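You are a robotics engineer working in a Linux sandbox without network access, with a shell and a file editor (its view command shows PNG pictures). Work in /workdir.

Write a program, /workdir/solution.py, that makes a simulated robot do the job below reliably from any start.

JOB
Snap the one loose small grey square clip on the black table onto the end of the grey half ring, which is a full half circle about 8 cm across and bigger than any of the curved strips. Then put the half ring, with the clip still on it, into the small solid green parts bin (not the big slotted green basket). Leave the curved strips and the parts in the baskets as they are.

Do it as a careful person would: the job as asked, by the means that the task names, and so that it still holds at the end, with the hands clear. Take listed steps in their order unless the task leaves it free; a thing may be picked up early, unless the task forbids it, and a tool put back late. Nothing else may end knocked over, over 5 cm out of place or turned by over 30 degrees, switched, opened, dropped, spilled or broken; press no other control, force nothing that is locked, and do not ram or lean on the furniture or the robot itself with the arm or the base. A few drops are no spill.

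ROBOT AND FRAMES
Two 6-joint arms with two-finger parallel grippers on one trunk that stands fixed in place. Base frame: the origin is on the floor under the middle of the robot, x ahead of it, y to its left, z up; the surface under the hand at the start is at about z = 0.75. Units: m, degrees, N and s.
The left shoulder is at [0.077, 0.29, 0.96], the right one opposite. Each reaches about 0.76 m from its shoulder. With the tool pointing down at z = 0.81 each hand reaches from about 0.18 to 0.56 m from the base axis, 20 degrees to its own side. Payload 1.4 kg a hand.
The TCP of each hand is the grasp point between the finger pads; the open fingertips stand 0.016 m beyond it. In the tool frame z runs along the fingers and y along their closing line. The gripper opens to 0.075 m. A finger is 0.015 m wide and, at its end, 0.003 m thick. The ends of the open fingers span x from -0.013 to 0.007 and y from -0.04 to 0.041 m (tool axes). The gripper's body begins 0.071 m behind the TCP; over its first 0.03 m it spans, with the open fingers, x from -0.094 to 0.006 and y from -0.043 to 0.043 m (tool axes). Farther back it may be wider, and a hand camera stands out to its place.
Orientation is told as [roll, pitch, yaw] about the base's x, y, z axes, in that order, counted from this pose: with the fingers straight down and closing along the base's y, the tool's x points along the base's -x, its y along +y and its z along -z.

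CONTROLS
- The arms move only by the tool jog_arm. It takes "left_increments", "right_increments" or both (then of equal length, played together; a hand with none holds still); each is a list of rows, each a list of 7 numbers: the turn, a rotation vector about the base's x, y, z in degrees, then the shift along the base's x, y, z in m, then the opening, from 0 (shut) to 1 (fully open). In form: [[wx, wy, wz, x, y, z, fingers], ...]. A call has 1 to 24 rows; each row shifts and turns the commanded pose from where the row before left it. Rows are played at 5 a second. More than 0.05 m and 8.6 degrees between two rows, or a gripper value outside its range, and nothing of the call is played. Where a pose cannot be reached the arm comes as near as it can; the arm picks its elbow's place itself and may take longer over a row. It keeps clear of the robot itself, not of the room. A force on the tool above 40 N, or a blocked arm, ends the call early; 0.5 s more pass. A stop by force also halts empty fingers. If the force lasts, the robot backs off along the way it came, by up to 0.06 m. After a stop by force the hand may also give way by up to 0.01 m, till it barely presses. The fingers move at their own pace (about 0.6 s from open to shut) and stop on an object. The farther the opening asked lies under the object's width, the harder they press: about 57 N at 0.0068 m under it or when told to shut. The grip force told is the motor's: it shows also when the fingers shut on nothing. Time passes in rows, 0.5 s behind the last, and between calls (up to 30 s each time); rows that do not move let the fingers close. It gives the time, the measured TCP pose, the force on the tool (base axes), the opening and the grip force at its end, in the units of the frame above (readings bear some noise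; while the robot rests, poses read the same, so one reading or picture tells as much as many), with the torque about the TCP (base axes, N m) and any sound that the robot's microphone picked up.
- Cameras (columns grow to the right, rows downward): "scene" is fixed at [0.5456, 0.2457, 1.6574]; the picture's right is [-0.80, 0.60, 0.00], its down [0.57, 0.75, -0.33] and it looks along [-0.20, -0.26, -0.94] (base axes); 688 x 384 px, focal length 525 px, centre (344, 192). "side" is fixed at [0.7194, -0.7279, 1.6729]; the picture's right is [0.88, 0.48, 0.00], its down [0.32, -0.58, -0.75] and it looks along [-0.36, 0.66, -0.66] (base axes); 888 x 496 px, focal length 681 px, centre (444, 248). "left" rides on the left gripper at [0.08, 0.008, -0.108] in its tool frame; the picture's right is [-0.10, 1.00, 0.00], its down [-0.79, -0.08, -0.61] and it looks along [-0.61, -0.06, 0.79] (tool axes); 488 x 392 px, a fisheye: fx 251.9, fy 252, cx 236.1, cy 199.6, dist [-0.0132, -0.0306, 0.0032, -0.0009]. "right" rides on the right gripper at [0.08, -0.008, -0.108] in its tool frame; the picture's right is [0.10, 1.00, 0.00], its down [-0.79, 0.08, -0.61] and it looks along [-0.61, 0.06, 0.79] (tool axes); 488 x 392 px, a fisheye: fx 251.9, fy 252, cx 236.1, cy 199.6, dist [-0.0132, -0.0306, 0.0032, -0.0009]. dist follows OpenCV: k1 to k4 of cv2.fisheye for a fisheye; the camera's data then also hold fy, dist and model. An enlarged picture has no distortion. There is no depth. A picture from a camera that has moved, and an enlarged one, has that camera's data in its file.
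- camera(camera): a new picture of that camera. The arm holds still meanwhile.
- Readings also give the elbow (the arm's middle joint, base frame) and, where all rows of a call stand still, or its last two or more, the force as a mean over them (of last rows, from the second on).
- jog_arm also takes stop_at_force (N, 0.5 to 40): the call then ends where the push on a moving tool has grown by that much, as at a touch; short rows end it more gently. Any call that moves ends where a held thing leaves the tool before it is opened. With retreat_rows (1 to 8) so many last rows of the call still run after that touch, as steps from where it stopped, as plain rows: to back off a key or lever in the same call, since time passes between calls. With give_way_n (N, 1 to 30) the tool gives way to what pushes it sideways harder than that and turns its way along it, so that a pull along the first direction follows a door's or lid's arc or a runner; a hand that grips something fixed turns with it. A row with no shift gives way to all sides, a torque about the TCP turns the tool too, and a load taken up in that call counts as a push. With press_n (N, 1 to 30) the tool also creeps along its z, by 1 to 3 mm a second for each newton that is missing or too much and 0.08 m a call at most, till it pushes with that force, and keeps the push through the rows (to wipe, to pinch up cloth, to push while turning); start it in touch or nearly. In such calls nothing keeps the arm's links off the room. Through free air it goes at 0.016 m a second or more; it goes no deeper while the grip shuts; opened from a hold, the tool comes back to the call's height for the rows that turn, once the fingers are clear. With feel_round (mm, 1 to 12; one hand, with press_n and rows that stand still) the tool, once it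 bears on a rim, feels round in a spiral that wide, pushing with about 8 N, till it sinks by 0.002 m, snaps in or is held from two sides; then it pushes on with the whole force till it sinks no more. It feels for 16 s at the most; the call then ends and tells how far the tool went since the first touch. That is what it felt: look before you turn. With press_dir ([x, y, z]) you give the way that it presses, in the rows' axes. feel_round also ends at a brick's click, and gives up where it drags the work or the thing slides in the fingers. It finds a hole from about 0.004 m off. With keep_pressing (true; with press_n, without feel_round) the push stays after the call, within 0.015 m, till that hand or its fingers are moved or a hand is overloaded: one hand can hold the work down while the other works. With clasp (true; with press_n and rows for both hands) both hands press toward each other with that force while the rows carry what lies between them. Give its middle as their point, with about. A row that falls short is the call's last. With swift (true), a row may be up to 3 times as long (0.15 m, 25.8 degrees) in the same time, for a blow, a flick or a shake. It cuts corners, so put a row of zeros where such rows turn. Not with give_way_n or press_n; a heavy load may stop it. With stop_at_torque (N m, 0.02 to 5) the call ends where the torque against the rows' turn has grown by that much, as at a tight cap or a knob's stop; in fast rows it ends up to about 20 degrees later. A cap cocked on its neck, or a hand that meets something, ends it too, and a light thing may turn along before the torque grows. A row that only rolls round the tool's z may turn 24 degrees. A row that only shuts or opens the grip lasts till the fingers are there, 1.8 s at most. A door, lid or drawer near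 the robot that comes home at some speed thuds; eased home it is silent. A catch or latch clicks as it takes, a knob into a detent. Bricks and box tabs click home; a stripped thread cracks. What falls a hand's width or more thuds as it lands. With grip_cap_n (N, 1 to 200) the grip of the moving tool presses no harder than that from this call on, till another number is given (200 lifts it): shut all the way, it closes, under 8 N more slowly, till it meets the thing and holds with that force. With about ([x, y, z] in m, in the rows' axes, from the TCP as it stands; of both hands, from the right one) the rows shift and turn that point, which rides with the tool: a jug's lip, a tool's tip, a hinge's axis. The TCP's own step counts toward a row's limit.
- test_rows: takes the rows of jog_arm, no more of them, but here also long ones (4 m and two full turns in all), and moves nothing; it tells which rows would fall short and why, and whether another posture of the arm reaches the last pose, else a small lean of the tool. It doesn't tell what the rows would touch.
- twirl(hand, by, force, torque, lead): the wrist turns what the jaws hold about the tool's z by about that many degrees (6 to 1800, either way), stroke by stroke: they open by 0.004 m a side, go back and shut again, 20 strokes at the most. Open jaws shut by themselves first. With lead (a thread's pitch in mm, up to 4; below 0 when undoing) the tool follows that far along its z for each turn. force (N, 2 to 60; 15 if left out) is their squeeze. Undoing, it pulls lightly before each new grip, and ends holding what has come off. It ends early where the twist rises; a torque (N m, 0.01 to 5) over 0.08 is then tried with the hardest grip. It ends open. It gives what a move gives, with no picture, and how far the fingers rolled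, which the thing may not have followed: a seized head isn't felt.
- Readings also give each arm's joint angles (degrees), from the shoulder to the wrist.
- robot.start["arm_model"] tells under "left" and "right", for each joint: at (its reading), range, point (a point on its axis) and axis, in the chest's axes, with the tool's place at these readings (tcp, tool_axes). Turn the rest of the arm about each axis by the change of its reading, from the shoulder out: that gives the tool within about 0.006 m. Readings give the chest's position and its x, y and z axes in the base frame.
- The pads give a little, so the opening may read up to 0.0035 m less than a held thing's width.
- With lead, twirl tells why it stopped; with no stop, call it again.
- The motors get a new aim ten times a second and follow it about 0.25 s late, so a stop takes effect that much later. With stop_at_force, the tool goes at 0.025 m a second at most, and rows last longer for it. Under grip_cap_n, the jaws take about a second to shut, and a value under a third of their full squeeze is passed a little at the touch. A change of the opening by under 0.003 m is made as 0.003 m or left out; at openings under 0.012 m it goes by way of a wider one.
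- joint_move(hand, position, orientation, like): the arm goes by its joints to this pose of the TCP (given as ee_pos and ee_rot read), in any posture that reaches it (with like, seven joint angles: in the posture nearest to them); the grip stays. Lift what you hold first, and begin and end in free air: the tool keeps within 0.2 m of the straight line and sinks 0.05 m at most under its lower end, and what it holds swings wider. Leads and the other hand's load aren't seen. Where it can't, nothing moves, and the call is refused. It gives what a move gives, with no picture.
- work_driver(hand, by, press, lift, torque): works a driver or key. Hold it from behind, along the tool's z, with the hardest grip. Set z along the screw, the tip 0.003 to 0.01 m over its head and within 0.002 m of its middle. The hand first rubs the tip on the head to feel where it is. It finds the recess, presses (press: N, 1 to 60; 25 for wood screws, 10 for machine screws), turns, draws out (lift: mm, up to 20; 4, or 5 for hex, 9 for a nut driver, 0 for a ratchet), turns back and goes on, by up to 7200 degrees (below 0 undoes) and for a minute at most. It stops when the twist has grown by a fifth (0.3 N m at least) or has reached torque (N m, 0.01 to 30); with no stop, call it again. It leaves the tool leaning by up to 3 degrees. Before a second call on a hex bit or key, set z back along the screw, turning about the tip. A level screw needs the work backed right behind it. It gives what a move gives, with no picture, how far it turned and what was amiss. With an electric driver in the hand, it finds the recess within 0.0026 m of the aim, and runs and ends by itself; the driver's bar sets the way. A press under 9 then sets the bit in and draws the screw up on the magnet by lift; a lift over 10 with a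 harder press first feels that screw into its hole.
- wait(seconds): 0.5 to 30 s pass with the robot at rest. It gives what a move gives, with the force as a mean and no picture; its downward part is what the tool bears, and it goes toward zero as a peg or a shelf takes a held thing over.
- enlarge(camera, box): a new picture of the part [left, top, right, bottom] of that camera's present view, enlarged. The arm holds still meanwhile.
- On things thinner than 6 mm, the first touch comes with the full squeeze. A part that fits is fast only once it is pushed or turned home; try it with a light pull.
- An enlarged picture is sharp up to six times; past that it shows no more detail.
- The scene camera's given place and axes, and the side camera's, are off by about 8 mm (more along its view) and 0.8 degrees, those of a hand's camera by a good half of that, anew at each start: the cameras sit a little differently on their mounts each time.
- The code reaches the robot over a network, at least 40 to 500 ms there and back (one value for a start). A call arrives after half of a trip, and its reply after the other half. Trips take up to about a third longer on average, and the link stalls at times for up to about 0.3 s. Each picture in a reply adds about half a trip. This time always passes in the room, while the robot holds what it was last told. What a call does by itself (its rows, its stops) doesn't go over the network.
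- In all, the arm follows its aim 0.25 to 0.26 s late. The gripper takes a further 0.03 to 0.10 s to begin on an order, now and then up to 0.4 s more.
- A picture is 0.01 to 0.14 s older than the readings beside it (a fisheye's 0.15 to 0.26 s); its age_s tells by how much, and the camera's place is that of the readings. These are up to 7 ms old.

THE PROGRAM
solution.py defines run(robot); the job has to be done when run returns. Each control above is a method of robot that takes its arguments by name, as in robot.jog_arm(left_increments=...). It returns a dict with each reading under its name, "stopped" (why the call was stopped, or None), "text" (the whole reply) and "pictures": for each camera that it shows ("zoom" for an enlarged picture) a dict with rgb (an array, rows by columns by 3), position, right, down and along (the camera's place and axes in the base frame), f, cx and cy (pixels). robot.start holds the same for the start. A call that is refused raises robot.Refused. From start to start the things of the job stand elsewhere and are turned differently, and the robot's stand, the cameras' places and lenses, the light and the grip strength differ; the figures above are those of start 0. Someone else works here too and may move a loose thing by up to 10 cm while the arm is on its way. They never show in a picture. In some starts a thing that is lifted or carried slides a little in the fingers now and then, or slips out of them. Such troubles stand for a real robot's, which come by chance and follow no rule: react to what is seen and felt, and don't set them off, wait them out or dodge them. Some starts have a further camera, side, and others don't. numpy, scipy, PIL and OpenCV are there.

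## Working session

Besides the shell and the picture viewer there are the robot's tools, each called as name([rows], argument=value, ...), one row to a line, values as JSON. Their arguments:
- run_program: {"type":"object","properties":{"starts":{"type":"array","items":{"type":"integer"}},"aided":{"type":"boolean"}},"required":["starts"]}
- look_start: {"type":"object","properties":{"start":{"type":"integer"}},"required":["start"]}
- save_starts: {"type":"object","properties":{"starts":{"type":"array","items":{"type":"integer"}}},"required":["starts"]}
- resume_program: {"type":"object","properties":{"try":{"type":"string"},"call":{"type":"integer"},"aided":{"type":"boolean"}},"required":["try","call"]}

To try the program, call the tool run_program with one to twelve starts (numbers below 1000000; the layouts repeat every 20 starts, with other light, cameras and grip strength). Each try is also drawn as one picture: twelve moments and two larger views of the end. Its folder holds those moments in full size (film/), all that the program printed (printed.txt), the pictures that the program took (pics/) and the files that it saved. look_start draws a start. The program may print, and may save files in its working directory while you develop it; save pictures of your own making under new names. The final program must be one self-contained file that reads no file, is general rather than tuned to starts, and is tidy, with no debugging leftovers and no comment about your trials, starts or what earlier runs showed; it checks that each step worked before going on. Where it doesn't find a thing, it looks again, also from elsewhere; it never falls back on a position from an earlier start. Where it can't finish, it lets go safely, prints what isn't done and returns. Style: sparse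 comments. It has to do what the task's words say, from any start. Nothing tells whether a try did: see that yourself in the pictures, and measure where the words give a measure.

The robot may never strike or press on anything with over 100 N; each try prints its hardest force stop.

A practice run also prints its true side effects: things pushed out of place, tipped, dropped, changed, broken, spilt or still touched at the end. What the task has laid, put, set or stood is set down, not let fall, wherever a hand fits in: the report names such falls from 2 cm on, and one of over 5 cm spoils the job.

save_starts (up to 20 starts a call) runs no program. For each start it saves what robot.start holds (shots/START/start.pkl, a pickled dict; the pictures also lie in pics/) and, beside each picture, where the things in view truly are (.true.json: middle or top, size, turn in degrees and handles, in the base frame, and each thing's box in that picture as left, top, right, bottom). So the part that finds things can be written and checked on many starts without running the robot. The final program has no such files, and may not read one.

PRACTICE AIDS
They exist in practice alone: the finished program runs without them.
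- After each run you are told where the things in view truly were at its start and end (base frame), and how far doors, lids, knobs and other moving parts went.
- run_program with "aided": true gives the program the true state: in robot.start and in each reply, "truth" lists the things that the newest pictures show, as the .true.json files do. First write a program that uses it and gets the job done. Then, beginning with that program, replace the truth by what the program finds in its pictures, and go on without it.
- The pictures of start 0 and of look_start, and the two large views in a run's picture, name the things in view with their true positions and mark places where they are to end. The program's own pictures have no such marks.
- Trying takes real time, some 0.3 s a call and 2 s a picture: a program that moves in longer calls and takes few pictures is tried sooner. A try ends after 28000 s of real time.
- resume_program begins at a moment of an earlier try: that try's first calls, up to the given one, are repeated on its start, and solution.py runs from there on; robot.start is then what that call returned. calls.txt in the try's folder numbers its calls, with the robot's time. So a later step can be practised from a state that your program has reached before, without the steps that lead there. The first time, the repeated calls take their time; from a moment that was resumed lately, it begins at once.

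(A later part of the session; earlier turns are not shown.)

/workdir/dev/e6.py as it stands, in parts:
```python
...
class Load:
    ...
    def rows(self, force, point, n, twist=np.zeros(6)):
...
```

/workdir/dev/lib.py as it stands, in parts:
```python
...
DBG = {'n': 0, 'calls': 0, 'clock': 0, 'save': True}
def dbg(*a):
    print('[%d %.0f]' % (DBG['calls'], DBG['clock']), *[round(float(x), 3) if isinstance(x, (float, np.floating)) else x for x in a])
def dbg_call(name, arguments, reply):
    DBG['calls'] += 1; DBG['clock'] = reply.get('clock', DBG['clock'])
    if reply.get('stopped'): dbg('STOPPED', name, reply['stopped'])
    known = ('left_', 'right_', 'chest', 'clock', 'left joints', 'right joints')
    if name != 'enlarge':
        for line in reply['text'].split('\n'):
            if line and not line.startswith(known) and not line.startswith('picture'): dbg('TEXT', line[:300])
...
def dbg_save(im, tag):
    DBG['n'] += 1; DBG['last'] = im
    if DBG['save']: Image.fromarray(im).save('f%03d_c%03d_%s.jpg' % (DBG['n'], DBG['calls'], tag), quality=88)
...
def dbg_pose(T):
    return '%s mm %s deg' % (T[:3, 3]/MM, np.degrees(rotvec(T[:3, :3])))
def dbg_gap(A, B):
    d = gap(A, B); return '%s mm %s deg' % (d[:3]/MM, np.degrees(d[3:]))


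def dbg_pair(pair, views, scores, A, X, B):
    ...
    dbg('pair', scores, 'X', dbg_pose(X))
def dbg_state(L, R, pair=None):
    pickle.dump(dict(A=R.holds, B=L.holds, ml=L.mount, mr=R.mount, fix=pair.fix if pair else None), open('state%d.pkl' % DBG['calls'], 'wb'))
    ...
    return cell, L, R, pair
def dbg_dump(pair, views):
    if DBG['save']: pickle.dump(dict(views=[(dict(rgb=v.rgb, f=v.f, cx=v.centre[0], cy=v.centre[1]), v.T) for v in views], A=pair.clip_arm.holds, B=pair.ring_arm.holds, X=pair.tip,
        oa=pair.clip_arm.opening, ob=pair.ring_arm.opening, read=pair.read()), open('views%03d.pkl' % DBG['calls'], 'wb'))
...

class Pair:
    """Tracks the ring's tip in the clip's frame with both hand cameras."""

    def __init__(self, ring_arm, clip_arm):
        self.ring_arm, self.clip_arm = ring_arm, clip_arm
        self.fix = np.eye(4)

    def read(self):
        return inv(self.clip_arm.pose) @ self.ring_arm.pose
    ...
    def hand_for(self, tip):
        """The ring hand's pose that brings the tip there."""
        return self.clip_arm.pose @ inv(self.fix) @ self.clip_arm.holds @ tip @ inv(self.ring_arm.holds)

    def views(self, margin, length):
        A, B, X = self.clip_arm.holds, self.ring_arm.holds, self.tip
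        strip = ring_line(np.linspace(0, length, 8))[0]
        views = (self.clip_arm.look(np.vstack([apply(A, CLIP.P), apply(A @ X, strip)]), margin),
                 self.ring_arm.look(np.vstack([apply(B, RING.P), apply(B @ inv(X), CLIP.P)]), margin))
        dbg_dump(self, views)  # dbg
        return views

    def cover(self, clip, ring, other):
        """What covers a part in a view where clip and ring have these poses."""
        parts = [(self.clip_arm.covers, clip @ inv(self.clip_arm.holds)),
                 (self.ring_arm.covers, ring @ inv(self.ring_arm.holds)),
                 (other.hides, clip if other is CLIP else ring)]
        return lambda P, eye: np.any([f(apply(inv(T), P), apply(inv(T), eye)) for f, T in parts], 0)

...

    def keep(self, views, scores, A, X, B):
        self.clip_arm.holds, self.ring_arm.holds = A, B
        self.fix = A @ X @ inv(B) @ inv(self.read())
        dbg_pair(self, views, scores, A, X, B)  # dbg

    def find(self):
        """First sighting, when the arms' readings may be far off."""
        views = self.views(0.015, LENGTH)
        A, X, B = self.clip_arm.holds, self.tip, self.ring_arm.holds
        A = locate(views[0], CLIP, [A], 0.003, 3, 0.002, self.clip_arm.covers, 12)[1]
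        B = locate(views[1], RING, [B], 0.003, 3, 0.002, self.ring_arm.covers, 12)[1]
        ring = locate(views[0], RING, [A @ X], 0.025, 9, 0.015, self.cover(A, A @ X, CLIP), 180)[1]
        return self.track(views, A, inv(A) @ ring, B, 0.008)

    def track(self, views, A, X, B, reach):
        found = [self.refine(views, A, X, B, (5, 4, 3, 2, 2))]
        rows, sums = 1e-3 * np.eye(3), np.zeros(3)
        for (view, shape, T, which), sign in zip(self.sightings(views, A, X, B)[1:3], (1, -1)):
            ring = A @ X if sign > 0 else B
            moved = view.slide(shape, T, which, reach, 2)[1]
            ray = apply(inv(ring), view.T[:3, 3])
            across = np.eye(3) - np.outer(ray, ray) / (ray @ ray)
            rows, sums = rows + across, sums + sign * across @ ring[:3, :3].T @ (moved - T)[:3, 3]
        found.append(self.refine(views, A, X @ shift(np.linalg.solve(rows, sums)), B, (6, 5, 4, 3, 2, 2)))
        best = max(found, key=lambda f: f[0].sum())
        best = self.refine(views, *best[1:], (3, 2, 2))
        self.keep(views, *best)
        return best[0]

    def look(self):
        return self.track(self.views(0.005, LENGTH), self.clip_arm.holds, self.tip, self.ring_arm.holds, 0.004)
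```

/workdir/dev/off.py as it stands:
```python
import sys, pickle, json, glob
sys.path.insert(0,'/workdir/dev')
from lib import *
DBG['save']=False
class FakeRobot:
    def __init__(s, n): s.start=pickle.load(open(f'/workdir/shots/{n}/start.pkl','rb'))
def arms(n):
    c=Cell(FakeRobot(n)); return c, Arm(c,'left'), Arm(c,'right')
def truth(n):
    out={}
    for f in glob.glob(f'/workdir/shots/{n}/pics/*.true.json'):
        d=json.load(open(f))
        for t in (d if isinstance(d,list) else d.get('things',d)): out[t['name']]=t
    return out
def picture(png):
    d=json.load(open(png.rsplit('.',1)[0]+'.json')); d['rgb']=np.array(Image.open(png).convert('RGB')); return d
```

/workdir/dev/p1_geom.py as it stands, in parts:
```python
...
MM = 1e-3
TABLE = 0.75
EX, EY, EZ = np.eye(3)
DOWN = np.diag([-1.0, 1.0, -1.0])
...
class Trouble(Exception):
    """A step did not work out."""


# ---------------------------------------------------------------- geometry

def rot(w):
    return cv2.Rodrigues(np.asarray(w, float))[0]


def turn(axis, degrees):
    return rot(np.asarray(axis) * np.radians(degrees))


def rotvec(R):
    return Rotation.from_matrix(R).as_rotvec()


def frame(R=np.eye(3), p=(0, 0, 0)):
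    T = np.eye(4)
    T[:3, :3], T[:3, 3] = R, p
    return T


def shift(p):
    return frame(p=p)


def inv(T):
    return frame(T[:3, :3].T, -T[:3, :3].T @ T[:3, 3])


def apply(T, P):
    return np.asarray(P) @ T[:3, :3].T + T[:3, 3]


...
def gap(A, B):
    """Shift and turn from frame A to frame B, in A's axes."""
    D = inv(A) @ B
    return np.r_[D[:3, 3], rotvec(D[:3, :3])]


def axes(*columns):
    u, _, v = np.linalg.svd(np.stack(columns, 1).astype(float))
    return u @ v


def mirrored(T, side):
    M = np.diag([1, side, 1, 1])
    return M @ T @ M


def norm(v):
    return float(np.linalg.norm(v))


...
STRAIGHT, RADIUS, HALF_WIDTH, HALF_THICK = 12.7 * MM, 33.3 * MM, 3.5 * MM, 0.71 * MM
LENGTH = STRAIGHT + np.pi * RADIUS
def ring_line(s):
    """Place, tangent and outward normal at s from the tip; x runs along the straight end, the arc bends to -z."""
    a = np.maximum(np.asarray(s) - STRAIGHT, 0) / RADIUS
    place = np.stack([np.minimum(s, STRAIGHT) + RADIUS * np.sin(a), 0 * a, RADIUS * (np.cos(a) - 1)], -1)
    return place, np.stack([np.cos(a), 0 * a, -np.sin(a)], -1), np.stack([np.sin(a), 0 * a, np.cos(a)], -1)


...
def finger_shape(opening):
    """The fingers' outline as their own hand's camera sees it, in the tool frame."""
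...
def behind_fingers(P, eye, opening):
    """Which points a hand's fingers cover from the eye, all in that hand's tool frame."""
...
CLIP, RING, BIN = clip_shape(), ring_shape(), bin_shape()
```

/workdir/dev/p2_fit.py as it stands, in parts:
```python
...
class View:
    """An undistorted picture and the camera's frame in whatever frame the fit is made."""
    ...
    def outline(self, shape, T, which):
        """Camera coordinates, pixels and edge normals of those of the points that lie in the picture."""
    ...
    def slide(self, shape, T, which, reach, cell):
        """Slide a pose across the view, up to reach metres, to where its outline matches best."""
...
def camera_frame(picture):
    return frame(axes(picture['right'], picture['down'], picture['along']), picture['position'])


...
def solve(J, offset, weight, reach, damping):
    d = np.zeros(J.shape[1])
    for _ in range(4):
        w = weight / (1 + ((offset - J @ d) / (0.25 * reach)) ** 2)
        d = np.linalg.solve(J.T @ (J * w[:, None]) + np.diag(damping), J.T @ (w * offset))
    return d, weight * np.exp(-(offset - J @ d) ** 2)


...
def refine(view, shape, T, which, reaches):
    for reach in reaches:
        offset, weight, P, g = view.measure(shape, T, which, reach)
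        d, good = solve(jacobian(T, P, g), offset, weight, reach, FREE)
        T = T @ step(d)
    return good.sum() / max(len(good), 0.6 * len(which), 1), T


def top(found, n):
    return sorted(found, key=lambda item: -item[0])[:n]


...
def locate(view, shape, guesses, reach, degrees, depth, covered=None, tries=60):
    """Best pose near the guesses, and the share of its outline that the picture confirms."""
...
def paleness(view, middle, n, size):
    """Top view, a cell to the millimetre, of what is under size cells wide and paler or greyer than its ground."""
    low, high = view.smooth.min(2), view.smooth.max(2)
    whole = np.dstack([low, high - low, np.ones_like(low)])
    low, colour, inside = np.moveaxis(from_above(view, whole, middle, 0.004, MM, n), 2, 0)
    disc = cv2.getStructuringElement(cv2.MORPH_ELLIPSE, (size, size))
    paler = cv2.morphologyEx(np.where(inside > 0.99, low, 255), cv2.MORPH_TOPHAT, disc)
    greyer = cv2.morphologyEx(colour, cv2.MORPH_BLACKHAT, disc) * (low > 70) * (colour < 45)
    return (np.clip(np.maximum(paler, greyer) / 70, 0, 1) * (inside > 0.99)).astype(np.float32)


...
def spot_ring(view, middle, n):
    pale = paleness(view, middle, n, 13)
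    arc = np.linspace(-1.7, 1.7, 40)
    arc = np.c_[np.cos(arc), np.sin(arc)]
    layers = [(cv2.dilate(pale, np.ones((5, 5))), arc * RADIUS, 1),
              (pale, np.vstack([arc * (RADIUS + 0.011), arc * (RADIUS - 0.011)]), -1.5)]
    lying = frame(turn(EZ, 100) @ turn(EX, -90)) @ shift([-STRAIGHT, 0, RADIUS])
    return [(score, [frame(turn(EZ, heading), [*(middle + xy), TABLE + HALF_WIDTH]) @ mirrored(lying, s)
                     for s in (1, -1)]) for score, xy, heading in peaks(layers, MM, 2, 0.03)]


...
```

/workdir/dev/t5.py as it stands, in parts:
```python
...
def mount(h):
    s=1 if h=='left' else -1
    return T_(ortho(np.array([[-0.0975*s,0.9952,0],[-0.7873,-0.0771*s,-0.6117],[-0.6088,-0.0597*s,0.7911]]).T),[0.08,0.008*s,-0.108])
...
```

```bash
cd /workdir; sed -i 's/lying = frame(turn(EZ, 100)/lying = frame(turn(EZ, -10)/; s/(low > 70)/(low > 90)/' dev/p2_fit.py
cat > dev/p3_arm.py <<'E'


# ---------------------------------------------------------------- the arms

JOINTS = [0, 1, 3, 4, 5, 6]
STIFFNESS = np.array([80, 80, 80, 10, 10, 10.0])
WIDEST = 0.075
FINGERTIP = 0.016
CLEAR = TABLE + 0.115


class Cell:
    """The robot's calls and its latest readings."""

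    def __init__(self, robot):
        self.robot, self.now = robot, dict(robot.start)
        self.lenses = dict(robot.start['pictures'])
        self.snaps = 0
        self.call('wait', seconds=0.5)
        self.arms = {side: Arm(self, side) for side in (1, -1)}

    def call(self, name, **arguments):
        try:
            reply = getattr(self.robot, name)(**arguments)
        except self.robot.Refused as refusal:
            raise Trouble(f'{name} was refused: {refusal}')
        self.now.update(reply)
        self.snaps += any('heard' in line and 'snap' in line for line in reply['text'].splitlines())
        dbg_call(name, arguments, reply)  # dbg
        return reply

    def play(self, rows):
        """Play rows of (shift, turn in radians; base axes) for one arm or both. Tells why they stopped."""
        stopped = None
        for i in range(0, max(map(len, rows.values())), 24):
            stopped = self.call('jog_arm', **{
                f'{arm.name}_increments': [[*map(float, np.degrees(m[3:])), *map(float, m[:3]), float(arm.grip)]
                                           for m in moves[i:i + 24]] for arm, moves in rows.items()})['stopped']
            if stopped:
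                break
        for arm in self.arms.values():
            if arm.part and not arm.part.fits(arm.opening):
                arm.lose('slipped out of the fingers')
        return stopped

    def zoom(self, camera, P, margin=0.0):
        """An enlarged picture that shows the points P, given in that camera's frame."""
        lens = self.lenses[camera]
        r = np.maximum(np.linalg.norm(P[:, :2], axis=1), 1e-9)
        angle = np.arctan2(r, P[:, 2])
        bent = angle * np.polyval(np.r_[lens['dist'][::-1], 1], np.minimum(angle, 1.3) ** 2)
        uv = P[:, :2] * (bent / r)[:, None] * lens['f'] + [lens['cx'], lens['cy']]
        size = np.array(lens['rgb'].shape[1::-1])
        uv = np.clip(uv, 0, size)
        half = np.ptp(uv, axis=0).max() / 2 + margin * lens['f'] / norm(P.mean(0))
        half = min(max(half, size.max() / 12), size.min() / 2)
        middle = np.clip((uv.min(0) + uv.max(0)) / 2, half, size - half)
        corners = np.r_[np.floor(middle - half + 1e-6), np.floor(middle + half)]
        return self.call('enlarge', camera=camera, box=[int(c) for c in corners])['pictures']['zoom']


class Arm:
    """One arm; side is 1 for the left. If it holds a part, holds is that part's pose in the tool frame."""

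    def __init__(self, cell, side):
        self.cell, self.side, self.name = cell, side, 'left' if side > 0 else 'right'
        model, chest = cell.robot.start['arm_model'][self.name], np.array(cell.now['chest position'])
        self.rest, self.limits = np.radians(model['at'])[JOINTS], np.radians(model['range'])[JOINTS]
        self.points, self.axes = np.array(model['point'])[JOINTS] + chest, np.array(model['axis'])[JOINTS]
        self.home = frame(axes(*model['tool_axes']), model['tcp'] + chest)
        self.mount = inv(self.pose) @ camera_frame(cell.lenses[self.name])
        self.grip = min(1.0, self.opening / WIDEST)
        self.part = self.holds = None

    def read(self, name):
        return self.cell.now[f'{self.name}_{name}']

    @property
    def pose(self):
        return frame(Rotation.from_euler('xyz', self.read('ee_rot'), degrees=True).as_matrix() @ DOWN,
                     self.read('ee_pos'))

    @property
    def opening(self):
        return self.read('opening')

    @property
    def joints(self):
        return np.radians(self.read('joint angles'))[JOINTS]

    def forward(self, q):
        T, points, directions = np.eye(4), [], []
        for point, axis, angle in zip(self.points, self.axes, q - self.rest):
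            points.append(apply(T, point))
            directions.append(T[:3, :3] @ axis)
            R = rot(axis * angle)
            T = T @ frame(R, point - R @ point)
        T = T @ self.home
        return T, np.c_[np.cross(directions, T[:3, 3] - points), directions].T

    def inverse(self, T):
        """Joint angles for a tool pose and their least distance from a limit, in degrees (below 0: out of reach)."""
        weights = np.array([1, 1, 1, 0.2, 0.2, 0.2])
        for roll in (0, -100, 100):
            q = np.radians([25, 25, 100, 40, 90, roll])
            for _ in range(30):
                here, J = self.forward(q)
                e = np.r_[T[:3, 3] - here[:3, 3], rotvec(T[:3, :3] @ here[:3, :3].T)] * weights
                J = J * weights[:, None]
                d = np.linalg.solve(J.T @ J + 1e-5 * np.eye(6), J.T @ e)
                q = q + d * min(1, 0.4 / max(np.abs(d).max(), 1e-9))
                if norm(e) < 1e-4:
                    q = (q + np.pi) % (2 * np.pi) - np.pi
                    margin = np.degrees(min((q - self.limits[:, 0]).min(), (self.limits[:, 1] - q).min()))
                    if margin > -65:
                        return q, margin
                    break
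        return q, -180.0

    def margin(self, T, *heights):
        least = 180
        for height in heights or (0,):
            least = min(least, self.inverse(shift(EZ * height) @ T)[1]) if least > 0 else least
        return least

    def outward(self, p, degrees):
        """The turn that makes fingers at p point away from the shoulder by that much."""
        across = np.cross(p - self.points[0], EZ)
        return turn(across / norm(across), degrees)

    def leaned(self, T):
        """The pose, leaning as far as it must to be within reach."""
        poses = [frame(self.outward(T[:3, 3], lean) @ T[:3, :3], T[:3, 3]) for lean in range(0, 46, 5)]
        return next((pose for pose in poses if self.margin(pose) > 3), T)

    def play(self, moves):
        stopped = self.cell.play({self: moves})
        if stopped:
            raise Trouble(f'the {self.name} arm was stopped: {stopped}')

    def jog(self, p=(0, 0, 0), w=(0, 0, 0), pace=0.02, rest=0):
        n = int(max(norm(p) / pace, np.degrees(norm(w)) / 6)) + 1
        self.play([np.r_[p, w] / n] * n + [np.zeros(6)] * rest)

    def miss(self, T):
        return difference(self.pose, T)

    def move(self, T, pace=0.02):
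        """Go straight to a pose near by."""
        self.jog(*np.split(self.miss(T), 2), pace)

    def swing(self, T):
        """Go to a pose by turning all joints evenly."""
        q0, (q1, margin) = self.joints, self.inverse(T)
        if margin < -8:
            raise Trouble(f'a pose is out of the {self.name} arm\'s reach')
        q1 = np.clip(q1, *self.limits.T)
        way = [self.forward(q0 + (q1 - q0) * t)[0] for t in np.linspace(0, 1, 21)]
        steps = np.abs([difference(a, b) for a, b in zip(way, way[1:])])
        n = int(20 * np.linalg.norm(steps / ([0.03] * 3 + [0.13] * 3), axis=1).max()) + 1
        way = [self.forward(q0 + (q1 - q0) * t)[0] for t in np.linspace(0, 1, n + 1)]
        lowest = min(way[0][2, 3], way[-1][2, 3])
        for pose in way:
            pose[2, 3] = max(pose[2, 3], lowest)
        self.play([difference(a, b) for a, b in zip(way, way[1:])])

    def rise(self):
        T = self.pose
        if T[2, 3] < CLEAR - 0.01:
            T[2, 3] = CLEAR
            self.move(self.leaned(T))

    def travel(self, T):
        """Go to a pose by way of a height that clears what stands on the table."""
        miss = self.miss(T)
        if norm(miss[:2]) > 0.04 or norm(miss[3:]) > 0.4:
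            self.rise()
            self.swing(self.leaned(shift(EZ * max(CLEAR - T[2, 3], 0)) @ T))
        self.settle(T, 4 * MM, 2)

    def settle(self, T, within=1.2 * MM, times=4):
        for _ in range(times):
            miss = self.miss(T)
            if norm(miss[:3]) < within and norm(miss[3:]) < 12 * within:
                break
            self.move(T)

    def touch_down(self, height):
        """Sink by about that much, and on until what is below stops the hand."""
        levels = [self.pose[2, 3]]
        self.jog(-EZ * height, pace=0.004)
        for _ in range(8):
            levels.append(self.pose[2, 3])
            if levels[0] - levels[-1] > height + 0.008 or len(levels) > 3 and levels[-3] - levels[-1] < 1.2 * MM:
                break
            self.jog(-EZ * 0.0025)
        dbg('touch', height / MM, (levels[0] - np.array(levels[1:])) / MM)  # dbg

    def set_grip(self, opening):
        self.grip = min(1.0, opening / WIDEST)
        self.jog(rest=4)

    def let_go(self, opening):
        self.part = self.holds = None
        self.set_grip(opening)

    def lose(self, how):
        part = self.part
        part.where, part.near = None, (self.pose @ self.holds)[:2, 3]
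        self.part = self.holds = None
        raise Trouble(f'the {part.name} {how}')

    def look(self, P, margin=0.0):
        """An enlarged view of points given in the tool frame; fits in it are in the tool frame too."""
        return View(self.cell.zoom(self.name, apply(inv(self.mount), P), margin), self.mount)

    def covers(self, P, eye):
        return behind_fingers(P, eye, self.opening)

    def find(self, shape, guesses, reach, degrees, depth, tries):
        """Look for a shape near poses in the tool frame."""
        view = self.look(np.vstack([apply(T, shape.P) for T in guesses]), reach)
        return locate(view, shape, guesses, reach, degrees, depth, self.covers, tries)

    def calibrate(self):
        """Find where the camera really sits from the fingers' outline."""
        self.set_grip(0.03)
        fingers = finger_shape(self.opening)
        view = self.look(fingers.P, 0.008)
        ray, which = self.mount[:3, 3] / norm(self.mount[:3, 3]), np.arange(len(fingers.P))
        starts = [view.slide(fingers, frame(turn(ray, roll), ray * depth), which, 0.015, 2)[1]
                  for depth in np.linspace(-0.018, 0.018, 13) for roll in (-1.5, 0, 1.5)]
        score, T = best([refine(view, fingers, T, which, (5, 4, 3, 3, 2, 2, 2)) for T in starts])
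        dbg('calibrate', self.name, score, dbg_pose(T))  # dbg
        if score > 0.55 and norm(rotvec(T[:3, :3])) < 0.05:
            self.mount = inv(T) @ self.mount
            return True
        return False

    def pressing(self, forces, point):
        """Rows that bend the soft joints just so that the hand bears these forces at a point, one by one."""
        q, J = self.joints, self.forward(self.joints)[1]
        lever = point - self.pose[:3, 3]
        way = [self.forward(q + J.T @ np.r_[force, np.cross(lever, force)] / STIFFNESS)[0] for force in forces]
        return [difference(a, b) for a, b in zip(way, way[1:])]
E
python3 - <<'E'
s=open('/workdir/dev/p1_geom.py').read()
s=s.replace('''def axes(*columns):''','''def difference(A, B):
    """Shift and turn from frame A to frame B, in the axes that both are given in."""
    return np.r_[(B - A)[:3, 3], rotvec(B[:3, :3] @ A[:3, :3].T)]


def axes(*columns):''')
open('/workdir/dev/p1_geom.py','w').write(s)
s=open('/workdir/dev/p4_pair.py').read()
i=s.index("    def find(self):"); j=s.index("    def track(")
s=s[:i]+s[j:s.index("    def look(self):")]+'''    def find(self):
        """A sighting from scratch, for when the arms' readings may be far off or a part has slid."""
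        for arm in (self.clip_arm, self.ring_arm):
            arm.part.inspect()
        views = self.views(0.015)
        A, X, B = self.clip_arm.holds, self.tip, self.ring_arm.holds
        ring = locate(views[0], RING, [A @ X], 0.025, 9, 0.015, self.cover(A, A @ X, CLIP), 180)[1]
        return self.track(views, A, inv(A) @ ring, B, 0.008)

    def look(self):
        return self.track(self.views(0.005), self.clip_arm.holds, self.tip, self.ring_arm.holds, 0.004)

    def see(self):
        if not self.look() and not self.find():
            raise Trouble('the ring\\'s tip and the clip cannot be made out')
        return self.tip[:3, 3]

    def line_up(self):
        """Bring the tip in front of the mouth."""
        for place in ([0.032, 0, 0.008], [0.034, 0.004, 0.012], [0.04, -0.004, 0.004]):
            self.ring_arm.settle(self.hand_for(shift(place)))
            if self.find():
                break
        else:
            raise Trouble('the ring cannot be made out in front of the clip')
        for x in (0.022, 0.014):
            self.ring_arm.settle(self.hand_for(frame(PITCH, aim(x))))
            self.see()

    def stroke(self, change, w=np.zeros(3), length=0.02):
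        """Draw back and come in again; long strokes repeat far better than small steps."""
        arm, C = self.ring_arm, (self.clip_arm.pose @ self.clip_arm.holds)[:3, :3]
        forth = C @ (aim(0) - aim(length))
        back = np.r_[C @ change - forth - np.cross(C @ w, arm.pose[:3, :3] @ arm.holds[:3, 3]), C @ w]
        arm.play([back / 2] * 2 + [np.zeros(6)] + [np.r_[forth / 5, 0, 0, 0]] * 5)
        return self.see()

    def enter(self):
        """Put the tip into the mouth: aim with strokes that end short of it, then make a longer one."""
        aside, unspent, waits = 0.0, np.zeros(3), 0
        for _ in range(45):
            error = aim(WAIT) + EY * aside - self.tip[:3, 3]
            w = rotvec(PITCH @ self.tip[:3, :3].T)
            w *= norm(w) > 0.025
            slack = (1 + waits / 4) * np.array([2.0, 0.3, 0.8]) * MM
            if unspent.any():
                self.stroke(unspent)
                unspent = np.zeros(3)
            elif (np.abs(error) > slack).any() or norm(w) > 0.04:
                self.stroke(error * np.where(np.abs(error) > 2 * slack, 0.9, 0.6), 0.8 * w)
                waits += 1
            else:
                onward = aim(0.001) - aim(WAIT)
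                x, y, z = self.stroke(onward + 0.5 * error) / MM
                dbg('attempt', x, y, z, 'error', error / MM, 'aside', aside / MM)  # dbg
                if x < 5 and abs(y) < 0.7 and abs(z) < 1:
                    return
                change = np.clip(-0.5 * y * MM, -0.3 * MM, 0.3 * MM)
                aside, unspent, waits = aside + change, EY * change - onward, 0
        raise Trouble('the tip does not go into the clip')

    def slide_home(self):
        arm = self.ring_arm
        for _ in range(7):
            x, _, z = self.tip[:3, 3]
            if x < -2.5 * MM:
                return
            C = (self.clip_arm.pose @ self.clip_arm.holds)[:3, :3]
            w = -0.7 * C @ rotvec(self.tip[:3, :3]) * (x < 2 * MM)
            lift = EZ * MM * (x > 2 * MM and z < -0.1 * MM)
            arm.jog(C @ (lift - EX * np.clip(x + 4 * MM, 3 * MM, 6 * MM))
                    - np.cross(w, arm.pose[:3, :3] @ arm.holds[:3, 3]), w, 0.003)
            self.see()
        raise Trouble('the tip sticks in the clip')

    def press(self, forces):
        """Push the parts together along the channel with these forces in turn; below 0 pulls."""
        clip, ring = self.clip_arm.pose @ self.clip_arm.holds, self.ring_arm.pose @ self.ring_arm.holds
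        along_ring = (ring @ inv(self.tip))[:3, 0]
        return self.ring_arm.cell.play({
            self.clip_arm: self.clip_arm.pressing(np.outer(forces, clip[:3, 0]), apply(clip, self.tip[:3, 3])),
            self.ring_arm: self.ring_arm.pressing(np.outer(forces, -along_ring), ring[:3, 3])})

    def snap(self):
        cell = self.ring_arm.cell
        before = cell.snaps
        self.slide_home()
        for peak in (16, 22, 28, 34, 39):
            if cell.snaps > before:
                break
            stopped = self.press([0, 2, 4, 6, *np.linspace(6, peak, 6)[1:], *np.linspace(peak, 0, 7)[1:]])
            dbg('press', peak, cell.snaps)  # dbg
            if stopped or self.see()[0] > -2 * MM:
                raise Trouble('the parts sprang apart')
        self.press([0, -1.5, -3, -3, -3, -1.5, 0])
        if self.see()[0] > -2.5 * MM or cell.snaps == before:
            raise Trouble('the clip is not fast on the ring')
'''
s=s.replace("def views(self, margin, length):","def views(self, margin):").replace("np.linspace(0, length, 8)","np.linspace(0, LENGTH, 8)")
s=s.replace('''    def keep(self, views, scores, A, X, B):
        self.clip_arm.holds, self.ring_arm.holds = A, B
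        self.fix = A @ X @ inv(B) @ inv(self.read())
        dbg_pair(self, views, scores, A, X, B)  # dbg

''','')
s=s.replace('''        best = max(found, key=lambda f: f[0].sum())
        best = self.refine(views, *best[1:], (3, 2, 2))
        self.keep(views, *best)
        return best[0]
''','''        scores, A, X, B = self.refine(views, *max(found, key=lambda f: f[0].sum())[1:], (3, 2, 2))
        dbg_pair(self, views, scores, A, X, B)  # dbg
        if (scores < [0.45, 0.55, 0.2, 0.45]).any():
            return False
        self.clip_arm.holds, self.ring_arm.holds = A, B
        self.fix = A @ X @ inv(B) @ inv(self.read())
        return True
''')
s=s.replace('''class Pair:''','''WAIT = 9 * MM
PITCH = turn(EY, 2)


def aim(x):
    """The tip's way in: it rises from the clip's open side, between the walls, to the slatted plate."""
    return np.array([x, 0, 0.4 * (6.18 * MM - x) - 0.9 * MM])


class Pair:''')
open('/workdir/dev/p4_pair.py','w').write(s)
E
cat > dev/p5_job.py <<'E'


# ---------------------------------------------------------------- the things

SPOTS = np.array([(x, y) for x in (0.4, 0.28, 0.5) for y in (0, -0.17, 0.17, -0.34, 0.34)])
SEATED = shift([4.8 * MM, 0, 0])


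class Thing:
    """Something to be found; where is its pose on the table, near a hint for the next search."""

    def __init__(self, cell, near):
        self.cell, self.where, self.near = cell, None, np.array(near)

    def variants(self, T):
        """Poses that look much like this one."""
        return [T]

    def examine(self, arm, guesses):
        return arm.find(self.shape, guesses, 0.015, 7, 0.02, 40)

    def sight(self, arm, reach, degrees, tries):
        """Look at it again where it is thought to be."""
        score, T = arm.find(self.shape, [inv(arm.pose) @ self.where], reach, degrees, reach * 0.6, tries)
        dbg('sight', self.name, score, dbg_gap(self.where, arm.pose @ T))  # dbg
        if score < self.sure:
            self.where, self.near = None, self.where[:2, 3]
            raise Trouble(f'the {self.name} is no longer where it was')
        self.where = arm.pose @ T


class Bin(Thing):
    name, shape, spot, likely, sure = 'bin', BIN, staticmethod(spot_bin), 0.55, 0.5

    def examine(self, arm, guesses):
        return arm.find(BIN, guesses, 0.035, 9, 0.03, 120)


class Part(Thing):
    @property
    def arm(self):
        return next((arm for arm in self.cell.arms.values() if arm.part is self), None)

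    @property
    def face(self):
        """1 if the side that is called up is the one toward the hand, else -1."""
        return int(np.sign((-self.arm.holds if self.arm else self.where)[2, :3] @ self.up))

    def fits(self, opening):
        return self.widths[0] < opening < self.widths[1]

    def inspect(self):
        """See how it sits in the fingers."""
        arm = self.arm
        for reach, degrees, tries in ((0.003, 3, 18), (0.012, 25, 300)):
            score, T = arm.find(self.shape, [arm.holds], reach, degrees, reach / 2, tries)
            dbg('held', self.name, score, dbg_gap(arm.holds, T))  # dbg
            if score > self.sure:
                arm.holds = T
                return
        raise Trouble(f'the {self.name} cannot be made out in the fingers')

    def well_held(self):
        tip = shift(EZ * FINGERTIP)
        miss = gap(inv(self.grasps(self.face)[0]) @ tip, inv(self.arm.holds) @ tip)
        return norm(miss[:2]) < self.leeway and abs(miss[2]) < 0.006 and norm(miss[3:]) < 0.33


class Clip(Part):
    name, shape, spot, likely, sure = 'clip', CLIP, staticmethod(spot_clip), 0.35, 0.5
    up, opening, widths, leeway, handy = EZ, 0.03, (0.0105, 0.0165), 0.006, 1

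    def grasps(self, face):
        """Its poses in the tool frame; the handy ones, which suit the joining, come first."""
        return [frame(turn(EZ, a) @ np.diag([1, -face, -face]), [1.5 * MM, 0, FINGERTIP - 2.2 * MM]) for a in (0, 90)]

    def variants(self, T):
        return [T] + [T @ frame(turn(axis, 180)) for axis in (EX, EY, EZ)]

    def examine(self, arm, guesses):
        view = arm.look(guesses[0][None, :3, 3], 0.025)
        turned = [guesses[0] @ frame(turn(EZ, a) @ turn(EX, b)) for a in range(0, 180, 15) for b in (0, 180)]
        T = locate(view, CLIP, turned, 0.008, 7, 0.015, arm.covers, 6)[1]
        return locate(view, CLIP, self.variants(T), 0.001, 3, 0.008, arm.covers, 18)


class Ring(Part):
    name, shape, spot, likely, sure = 'ring', RING, staticmethod(spot_ring), 0.55, 0.5
    up, opening, widths, leeway, handy = -EY, 0.02, (0.0007, 0.006), 0.01, 2

    def grasps(self, face):
        """Its poses in the tool frame; the handy ones, which suit the joining, come first."""
        places = zip(*ring_line(STRAIGHT + RADIUS * np.radians([65, 59, 100, 135, 30])))
        return [mirrored(inv(frame(axes(t, -n, EY), c - EY * (FINGERTIP - HALF_WIDTH))), face) for c, t, n in places]


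def hand_points(opening):
    """Corners of the fingers, the gripper's body and its camera, in the tool frame."""
    levels = [(16, -8, 3), (0, -14, 7), (-11, -22, 9), (-30, -37, 17), (-52, -55, 26), (-71, -94, 43)]
    P = [(x, s * (y + (z > -70) * opening / 2 / MM), z) for z, back, y in levels for x in (back, 7) for s in (1, -1)]
    return np.array(P + [(105, 25, -90), (105, -25, -90)]) * MM


# ---------------------------------------------------------------- the job

class Job:
    def __init__(self, robot):
        self.cell = cell = Cell(robot)
        self.arms = cell.arms
        self.clip, self.ring, self.bin = Clip(cell, (0.4, -0.17)), Ring(cell, (0.4, 0)), Bin(cell, (0.46, 0.2))
        self.calibrated, self.joined, self.placed = set(), False, False

    def make_room(self, arm, spot):
        """Move the other arm aside, unless it is far enough from a spot already."""
        other = self.arms[-arm.side]
        y = np.clip(other.side * spot[1] + 0.26, 0.12, 0.45)
        if other.side * other.pose[1, 3] < y - 0.03 or other.pose[0, 3] > 0.4:
            other.travel(frame(DOWN, [0.29, other.side * y, CLEAR + 0.02]))

    def watch(self, arm, spot):
        """A wide view of the table round a spot, in the base frame."""
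        self.make_room(arm, spot)
        if not arm.part:
            arm.grip = 1.0
        arm.travel(arm.leaned(frame(DOWN, [spot[0], spot[1], TABLE + 0.17])))
        if arm not in self.calibrated and not arm.part:
            self.calibrated |= {arm} if arm.calibrate() else set()
            arm.set_grip(WIDEST)
        around = [(spot[0] + x, spot[1] + y, TABLE) for x in (-0.1, 0.15) for y in (-0.13, 0.13)]
        view = arm.look(apply(inv(arm.pose), around))
        view.T = arm.pose @ view.T
        return view

    def search(self, thing):
        spots = sorted(SPOTS, key=lambda spot: norm(spot - thing.near))
        for spot in [np.clip(thing.near, (0.26, -0.34), (0.48, 0.34))] + spots:
            arm = max(self.arms.values(), key=lambda arm: arm.side * (spot[1] + 0.01)
                      + (-0.12 if thing is not self.bin else 0.3) * bool(arm.part))
            view = self.watch(arm, spot)
            dbg_save(view.rgb, 'wide')  # dbg
            for likeness, guesses in thing.spot(view, spot + (0.03, 0), 190):
                if likeness < thing.likely:
                    break
                score, T = thing.examine(arm, [inv(arm.pose) @ guess for guess in guesses])
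                T = arm.pose @ T
                dbg('search', thing.name, likeness, score, dbg_pose(T))  # dbg
                if score > thing.sure and abs(T[2, 3] - TABLE) < 0.045:
                    eye, level = view.T[:3, 3], guesses[0][2, 3]
                    T[:3, 3] = eye + (T[:3, 3] - eye) * (level - eye[2]) / (T[2, 3] - eye[2])
                    thing.where = T
                    return
        raise Lost(f'the {thing.name} cannot be found')

    def choose_grasp(self, part, wanted):
        """A handy grasp by the wanted arm, or else any grasp by a free one."""
        grasps, tip = part.grasps(part.face), shift(EZ * FINGERTIP)
        others = [tip @ frame(turn(EY, lean) @ turn(EZ, spin)) @ inv(tip) @ grasp
                  for lean in (0, 15, -15, 30, -30) for grasp in grasps for spin in (0, 180)]
        options = [(wanted, grasp, least) for least in (7, 0) for grasp in grasps[:part.handy]]
        options += [(arm, grasp, 6) for grasp in others for arm in (wanted, self.arms[-wanted.side])]
        for arm, grasp, least in options:
            if arm.margin(part.where @ inv(grasp), 0, 0.04) > least:
                return arm, grasp
        raise Lost(f'the {part.name} lies out of reach')

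    def pick(self, part, wanted):
        arm, grasp = self.choose_grasp(part, wanted)
        if arm.part:
            return self.lay_down(arm.part, arm)
        self.make_room(arm, part.where[:2, 3])
        arm.grip = part.opening / WIDEST
        arm.travel(shift(EZ * 0.04) @ part.where @ inv(grasp))
        if arm not in self.calibrated and arm.calibrate():
            self.calibrated.add(arm)
            arm.set_grip(part.opening)
        part.sight(arm, 0.022, 8, 80)
        for height in (0.02, 0.012, 0.012, 0.012):
            arm.settle(shift(EZ * height) @ part.where @ inv(grasp))
            part.sight(arm, 0.005, 3, 18)
            miss = arm.miss(part.where @ inv(grasp))
            if height < 0.015 and norm(miss[:2]) < 1.5 * MM:
                break
        arm.touch_down(-miss[2])
        part.sight(arm, 0.005, 3, 18)
        dbg('at', dbg_gap(grasp, inv(arm.pose) @ part.where))  # dbg
        part.near, part.where = part.where[:2, 3], None
        arm.set_grip(0)
        if not part.fits(arm.opening):
            raise Trouble(f'the fingers missed the {part.name}')
        arm.part, arm.holds = part, grasp
        arm.jog(EZ * 0.03, pace=0.01)
        part.inspect()

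    def lay_down(self, part, wanted):
        """Put a part on a free spot, turned so that the wanted arm gets a handy grasp on it."""
        arm, grasp = part.arm, part.grasps(part.face)[0]
        self.make_room(arm, (0.33, 0))
        part.inspect()
        taken = [thing.where[:2, 3] for thing in (self.clip, self.ring, self.bin) if thing.where is not None]
        spots = [(0.33, 0), (0.31, -0.08), (0.31, 0.08)]
        spot = max(spots, key=lambda spot: min([0.11] + [norm(p - spot) for p in taken]))
        poses = [frame(turn(EZ, yaw) @ DOWN, [*spot, TABLE + FINGERTIP]) @ grasp for yaw in range(0, 360, 15)]
        where = max(poses, key=lambda T: min(arm.margin(T @ inv(arm.holds)), wanted.margin(T @ inv(grasp))))
        self.make_room(arm, spot)
        arm.travel(shift(EZ * 0.02) @ where @ inv(arm.holds))
        arm.touch_down(0.02)
        part.near, part.where = np.array(spot), None
        arm.let_go(part.opening)
        arm.rise()

    def take_both(self):
        """One step toward having each part in its hand; tells if they are."""
        parts = self.ring, self.clip
        for part in parts[::-1]:
            if not part.arm and part.where is None:
                self.search(part)
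        side = self.ring.face * self.clip.face
        wanted = {self.ring: self.arms[side], self.clip: self.arms[-side]}
        for part in parts:
            if part.arm and not (part.arm is wanted[part] and part.well_held()):
                return self.lay_down(part, wanted[part])
        for part in parts:
            if not part.arm:
                return self.pick(part, wanted[part])
        return True

    def join(self):
        ring_arm, clip_arm = self.ring.arm, self.clip.arm
        side, pair = ring_arm.side, Pair(ring_arm, clip_arm)
        place = mirrored(frame(turn(EX, 55) @ DOWN, [0.34, -0.04, TABLE + 0.08]), side)
        self.make_room(clip_arm, place[:2, 3] - (0, 0.12 * side))
        clip_arm.travel(place @ self.clip.grasps(self.clip.face)[0] @ inv(clip_arm.holds))
        ring_arm.swing(shift([0, 0.04 * side, 0.02]) @ pair.hand_for(shift([0.04, 0, 0])))
        dbg_state(self, pair)  # dbg
        try:
            pair.line_up()
            dbg_state(self, pair)  # dbg
            pair.enter()
            dbg_state(self, pair)  # dbg
            pair.snap()
        except Trouble:
            self.part_hands(pair)
            raise
        self.joined = True
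        clip_arm.let_go(self.clip.opening)
        clip_arm.jog(-0.05 * clip_arm.pose[:3, 2])
        clip_arm.rise()

    def part_hands(self, pair):
        ring_arm, clip_arm = pair.ring_arm, pair.clip_arm
        ring_arm.jog(0.035 * clip_arm.pose[:3, 0], pace=0.007)
        for arm in (ring_arm, clip_arm):
            arm.jog(-0.04 * arm.pose[:3, 2])

    def placing(self, arm):
        """The hand's pose in the bin's frame that sets the ring on its floor, well clear of the walls."""
        B, level = self.bin.where, DOWN @ self.ring.grasps(self.ring.face)[0][:3, :3] @ arm.holds[:3, :3].T
        heading = turn(EZ, np.degrees(np.arctan2(B[1, 0], B[0, 0])))
        upright = frame(heading, [*B[:2, 3], TABLE])
        load = apply(arm.holds, np.vstack([RING.P[::5], apply(SEATED, CLIP.P[::20])]))
        points, options = np.vstack([load, hand_points(0.012)]), []
        for yaw, lean in itertools.product(range(0, 360, 10), range(0, 46, 5)):
            R = heading.T @ arm.outward(B[:3, 3], lean) @ turn(EZ, yaw) @ level
            P = points @ R.T
            z = 0.003 - P[:, 2].min()
            inside = P[P[:, 2] + z < 0.08, :2]
            room = ([0.047, 0.073] - np.ptp(inside, axis=0) / 2).min()
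            xy = (0, -0.004) - (inside.min(0) + inside.max(0)) / 2
            options.append((min(room, 0.012) - lean * 0.25 * MM + 0.1 * room, room, frame(R, [*xy, z])))
        for _, room, T in top(options, len(options)):
            if room > 0.002 and arm.margin(upright @ T, 0, 0.09) > 7:
                dbg('placing', room / MM, dbg_pose(upright @ T @ frame(DOWN)))  # dbg
                return T
        return None

    def deliver(self):
        ring, bin_, arm = self.ring, self.bin, self.ring.arm
        if bin_.where is None:
            self.search(bin_)
        ring.inspect()
        inside = self.placing(arm)
        if inside is None:
            other = self.arms[-arm.side]
            if other.side * bin_.where[1, 3] < 0:
                raise Lost('the bin stands out of reach')
            return self.lay_down(ring, other)
        self.make_room(arm, bin_.where[:2, 3])
        arm.travel(shift(EZ * 0.095) @ bin_.where @ inside)
        bin_.sight(arm, 0.03, 8, 120)
        for height in (0.088, 0.088, 0.088, 0.04, 0.04):
            miss = arm.miss(bin_.where @ inside)
            if norm(miss[:2]) > 2.5 * MM or norm(miss[3:]) > 0.05 or -miss[2] > height + 0.01:
                arm.settle(shift(EZ * height) @ bin_.where @ inside, 2 * MM)
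                bin_.sight(arm, 0.008, 3, 30)
        ring.inspect()
        arm.settle(bin_.where @ inside, 2 * MM, 2)
        ring.where = arm.pose @ arm.holds
        arm.let_go(0.012)
        arm.jog(EZ * 0.1, pace=0.012)
        self.placed = True
        self.confirm(arm)

    def confirm(self, arm):
        arm.set_grip(0.05)
        self.ring.sight(arm, 0.015, 20, 200)
        score, T = arm.find(CLIP, [inv(arm.pose) @ self.ring.where @ SEATED], 0.004, 3, 0.004, 18)
        dbg('confirm', score, dbg_pose(inv(self.ring.where) @ arm.pose @ T), dbg_pose(inv(self.bin.where) @ self.ring.where))  # dbg

    def recover(self):
        """Get empty hands up and open."""
        for arm in self.arms.values():
            if not arm.part and arm.opening < 0.018:
                arm.set_grip(0.02)
            arm.rise()

    def advance(self):
        if not self.joined:
            if self.take_both():
                self.join()
        elif self.ring.arm:
            self.deliver()
        else:
            if self.ring.where is None:
                self.search(self.ring)
            self.pick(self.ring, self.arms[1])

    def finish(self):
        for arm in self.arms.values():
            if arm.part:
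                self.lay_down(arm.part, arm)
        for arm in self.arms.values():
            arm.travel(frame(DOWN, [0.3, 0.25 * arm.side, TABLE + 0.2]))


def run(robot):
    job = Job(robot)
    work(job)


def work(job):
    upset = False
    for _ in range(40):
        try:
            if upset:
                upset = False
                job.recover()
            job.advance()
            dbg_state(job)  # dbg
        except Lost as trouble:
            print(f'Giving up: {trouble}.')
            break
        except Trouble as trouble:
            print(f'Trying again: {trouble}.')
            upset = True
        if job.placed:
            break
    job.finish()
    print('Done.' if job.placed else 'Not done.')
E
python3 - <<'E'
s=open('/workdir/dev/p1_geom.py').read()
s=s.replace('''    """A step did not work out."""
''','''    """A step did not work out."""


class Lost(Trouble):
    """Trying again is of no use."""
''')
open('/workdir/dev/p1_geom.py','w').write(s)
s=open('/workdir/dev/dbg.py').read()
i=s.index("def dbg_state"); j=s.index("def dbg_dump")
s=s[:i]+'''def dbg_state(job, pair=None):
    if not DBG['save']: return
    d = dict(arms={k: dict(mount=a.mount, holds=a.holds, grip=a.grip, part=a.part and a.part.name) for k, a in job.arms.items()},
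             things={n: {k: v for k, v in vars(getattr(job, n)).items() if k != 'cell'} for n in ('clip', 'ring', 'bin')},
             job={k: v for k, v in vars(job).items() if isinstance(v, (bool, int, float, np.ndarray))}, fix=pair.fix if pair else None, snaps=job.cell.snaps)
    pickle.dump(d, open('state%d.pkl' % DBG['calls'], 'wb'))
    if not os.path.exists('lenses.pkl'): pickle.dump(job.cell.lenses, open('lenses.pkl', 'wb'))
def dbg_load(robot, path):
    DBG['calls'] = int(path.split('state')[1][:-4])
    s = pickle.load(open('/workdir/runs/' + path, 'rb'))
    robot.start['pictures'] = pickle.load(open('/workdir/runs/' + os.path.dirname(path) + '/lenses.pkl', 'rb'))
    job = Job(robot); vars(job).update(s['job']); job.calibrated = set(job.arms.values()); job.cell.snaps = s['snaps']
    for n, v in s['things'].items(): vars(getattr(job, n)).update(v)
    for k, v in s['arms'].items():
        vars(job.arms[k]).update(v); job.arms[k].part = v['part'] and getattr(job, v['part'])
    pair = None
    if s['fix'] is not None:
        pair = Pair(job.ring.arm, job.clip.arm); pair.fix = s['fix']
    return job, pair
'''+s[j:]
open('/workdir/dev/dbg.py','w').write(s)
E
cat > dev/build.sh <<'E'
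#!/bin/bash
cd /workdir
cat dev/p1_geom.py dev/dbg.py dev/p2_fit.py dev/p3_arm.py dev/p4_pair.py dev/p5_job.py > dev/lib.py
cat dev/lib.py "$@" > solution.py
python3 -m py_compile solution.py
E
python3 - <<'E'
s=open('/workdir/dev/off.py').read()
s=s.replace("""def arms(n):
    c=Cell(FakeRobot(n)); return c, Arm(c,'left'), Arm(c,'right')""","""    def wait(s, seconds): return dict(text='', stopped=None)
def arms(n):
    c=Cell(FakeRobot(n)); return c, c.arms[1], c.arms[-1]""")
open('/workdir/dev/off.py','w').write(s)
E
dev/build.sh; cat > dev/r.py <<'E'
from off import *
for n in range(20):
    job=Job(FakeRobot(n)); t=truth(n); L=job.arms[1]
    b=t['green spare bin']; job.bin.where=frame(turn(EZ,b['yaw']),[*b['centre'][:2],TABLE])
    L.part=job.ring; L.holds=job.ring.grasps(1)[0]; t0=time.time()
    T=job.placing(L); print(n, b['yaw'], None if T is None else round(np.degrees(np.arccos(-T[2,2]))), round(time.time()-t0,1))
E
python3 dev/r.py | paste - -
```

```text
[1 0] placing 14.21 [540.93 158.05 778.97] mm [-9.71 -5.38 89.75] deg	0 -178.0 10 0.0
[2 0] placing 15.071 [496.5  303.21 777.29] mm [-2.37 -9.83 29.92] deg	1 112.0 10 0.0
[3 0] placing 12.913 [566.54 227.91 778.26] mm [-4.51 -9.16 39.9 ] deg	2 -112.0 10 0.0
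[4 0] placing 12.414 [521.84 130.54 776.  ] mm [-4.98 -2.46 89.94] deg	3 -13.0 5 0.0
[5 0] placing 14.786 [552.58 203.75 778.37] mm [-5.11 -8.83 39.9 ] deg	4 130.0 10 0.0
[6 0] placing 15.275 [572.23 202.47 780.16] mm [ -3.84 -14.52   9.94] deg	5 -93.0 15 0.1
[7 0] placing 16.705 [478.04 258.64 778.2 ] mm [-4.21 -9.3  39.9 ] deg	6 -62.0 10 0.0
[8 0] placing 12.375 [542.6  198.   777.98] mm [-4.21 -9.2  29.92] deg	7 53.0 10 0.0
[9 0] placing 14.611 [510.91 164.72 775.42] mm [-4.5  -3.04 79.95] deg	8 162.0 5 0.0
[10 0] placing 15.884 [509.46 234.17 778.34] mm [-6.22 -8.43 59.84] deg	9 -34.0 10 0.0
[11 0] placing 13.319 [500.85 275.4  777.5 ] mm [-2.96 -9.67 29.92] deg	10 97.0 10 0.0
[12 0] placing 13.148 [555.86 162.96 778.43] mm [-5.63 -8.51 39.9 ] deg	11 67.0 10 0.0
[13 0] placing 12.916 [554.34 216.1  778.31] mm [-4.75 -9.03 39.9 ] deg	12 -114.0 10 0.0
[14 0] placing 13.135 [497.35 223.8  775.53] mm [-4.44 -3.33 89.94] deg	13 -4.0 5 0.0
[15 0] placing 12.107 [519.35 187.38 778.09] mm [-4.57 -9.02 29.92] deg	14 -129.0 10 0.0
[16 0] placing 11.698 [541.23 267.7  779.47] mm [ -9.89  -6.28 109.68] deg	15 26.0 10 0.0
[17 0] placing 15.694 [558.25 239.68 777.78] mm [-3.66 -9.43 29.92] deg	16 106.0 10 0.0
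[18 0] placing 10.93 [536.11 167.81 777.59] mm [-3.98 -9.23 19.95] deg	17 30.0 10 0.1
[19 0] placing 14.807 [542.59 201.76 778.38] mm [-5.18 -8.79 39.9 ] deg	18 130.0 10 0.0
[20 0] placing 13.294 [479.91 252.17 777.71] mm [-3.46 -9.5  29.92] deg	19 -84.0 10 0.0
```

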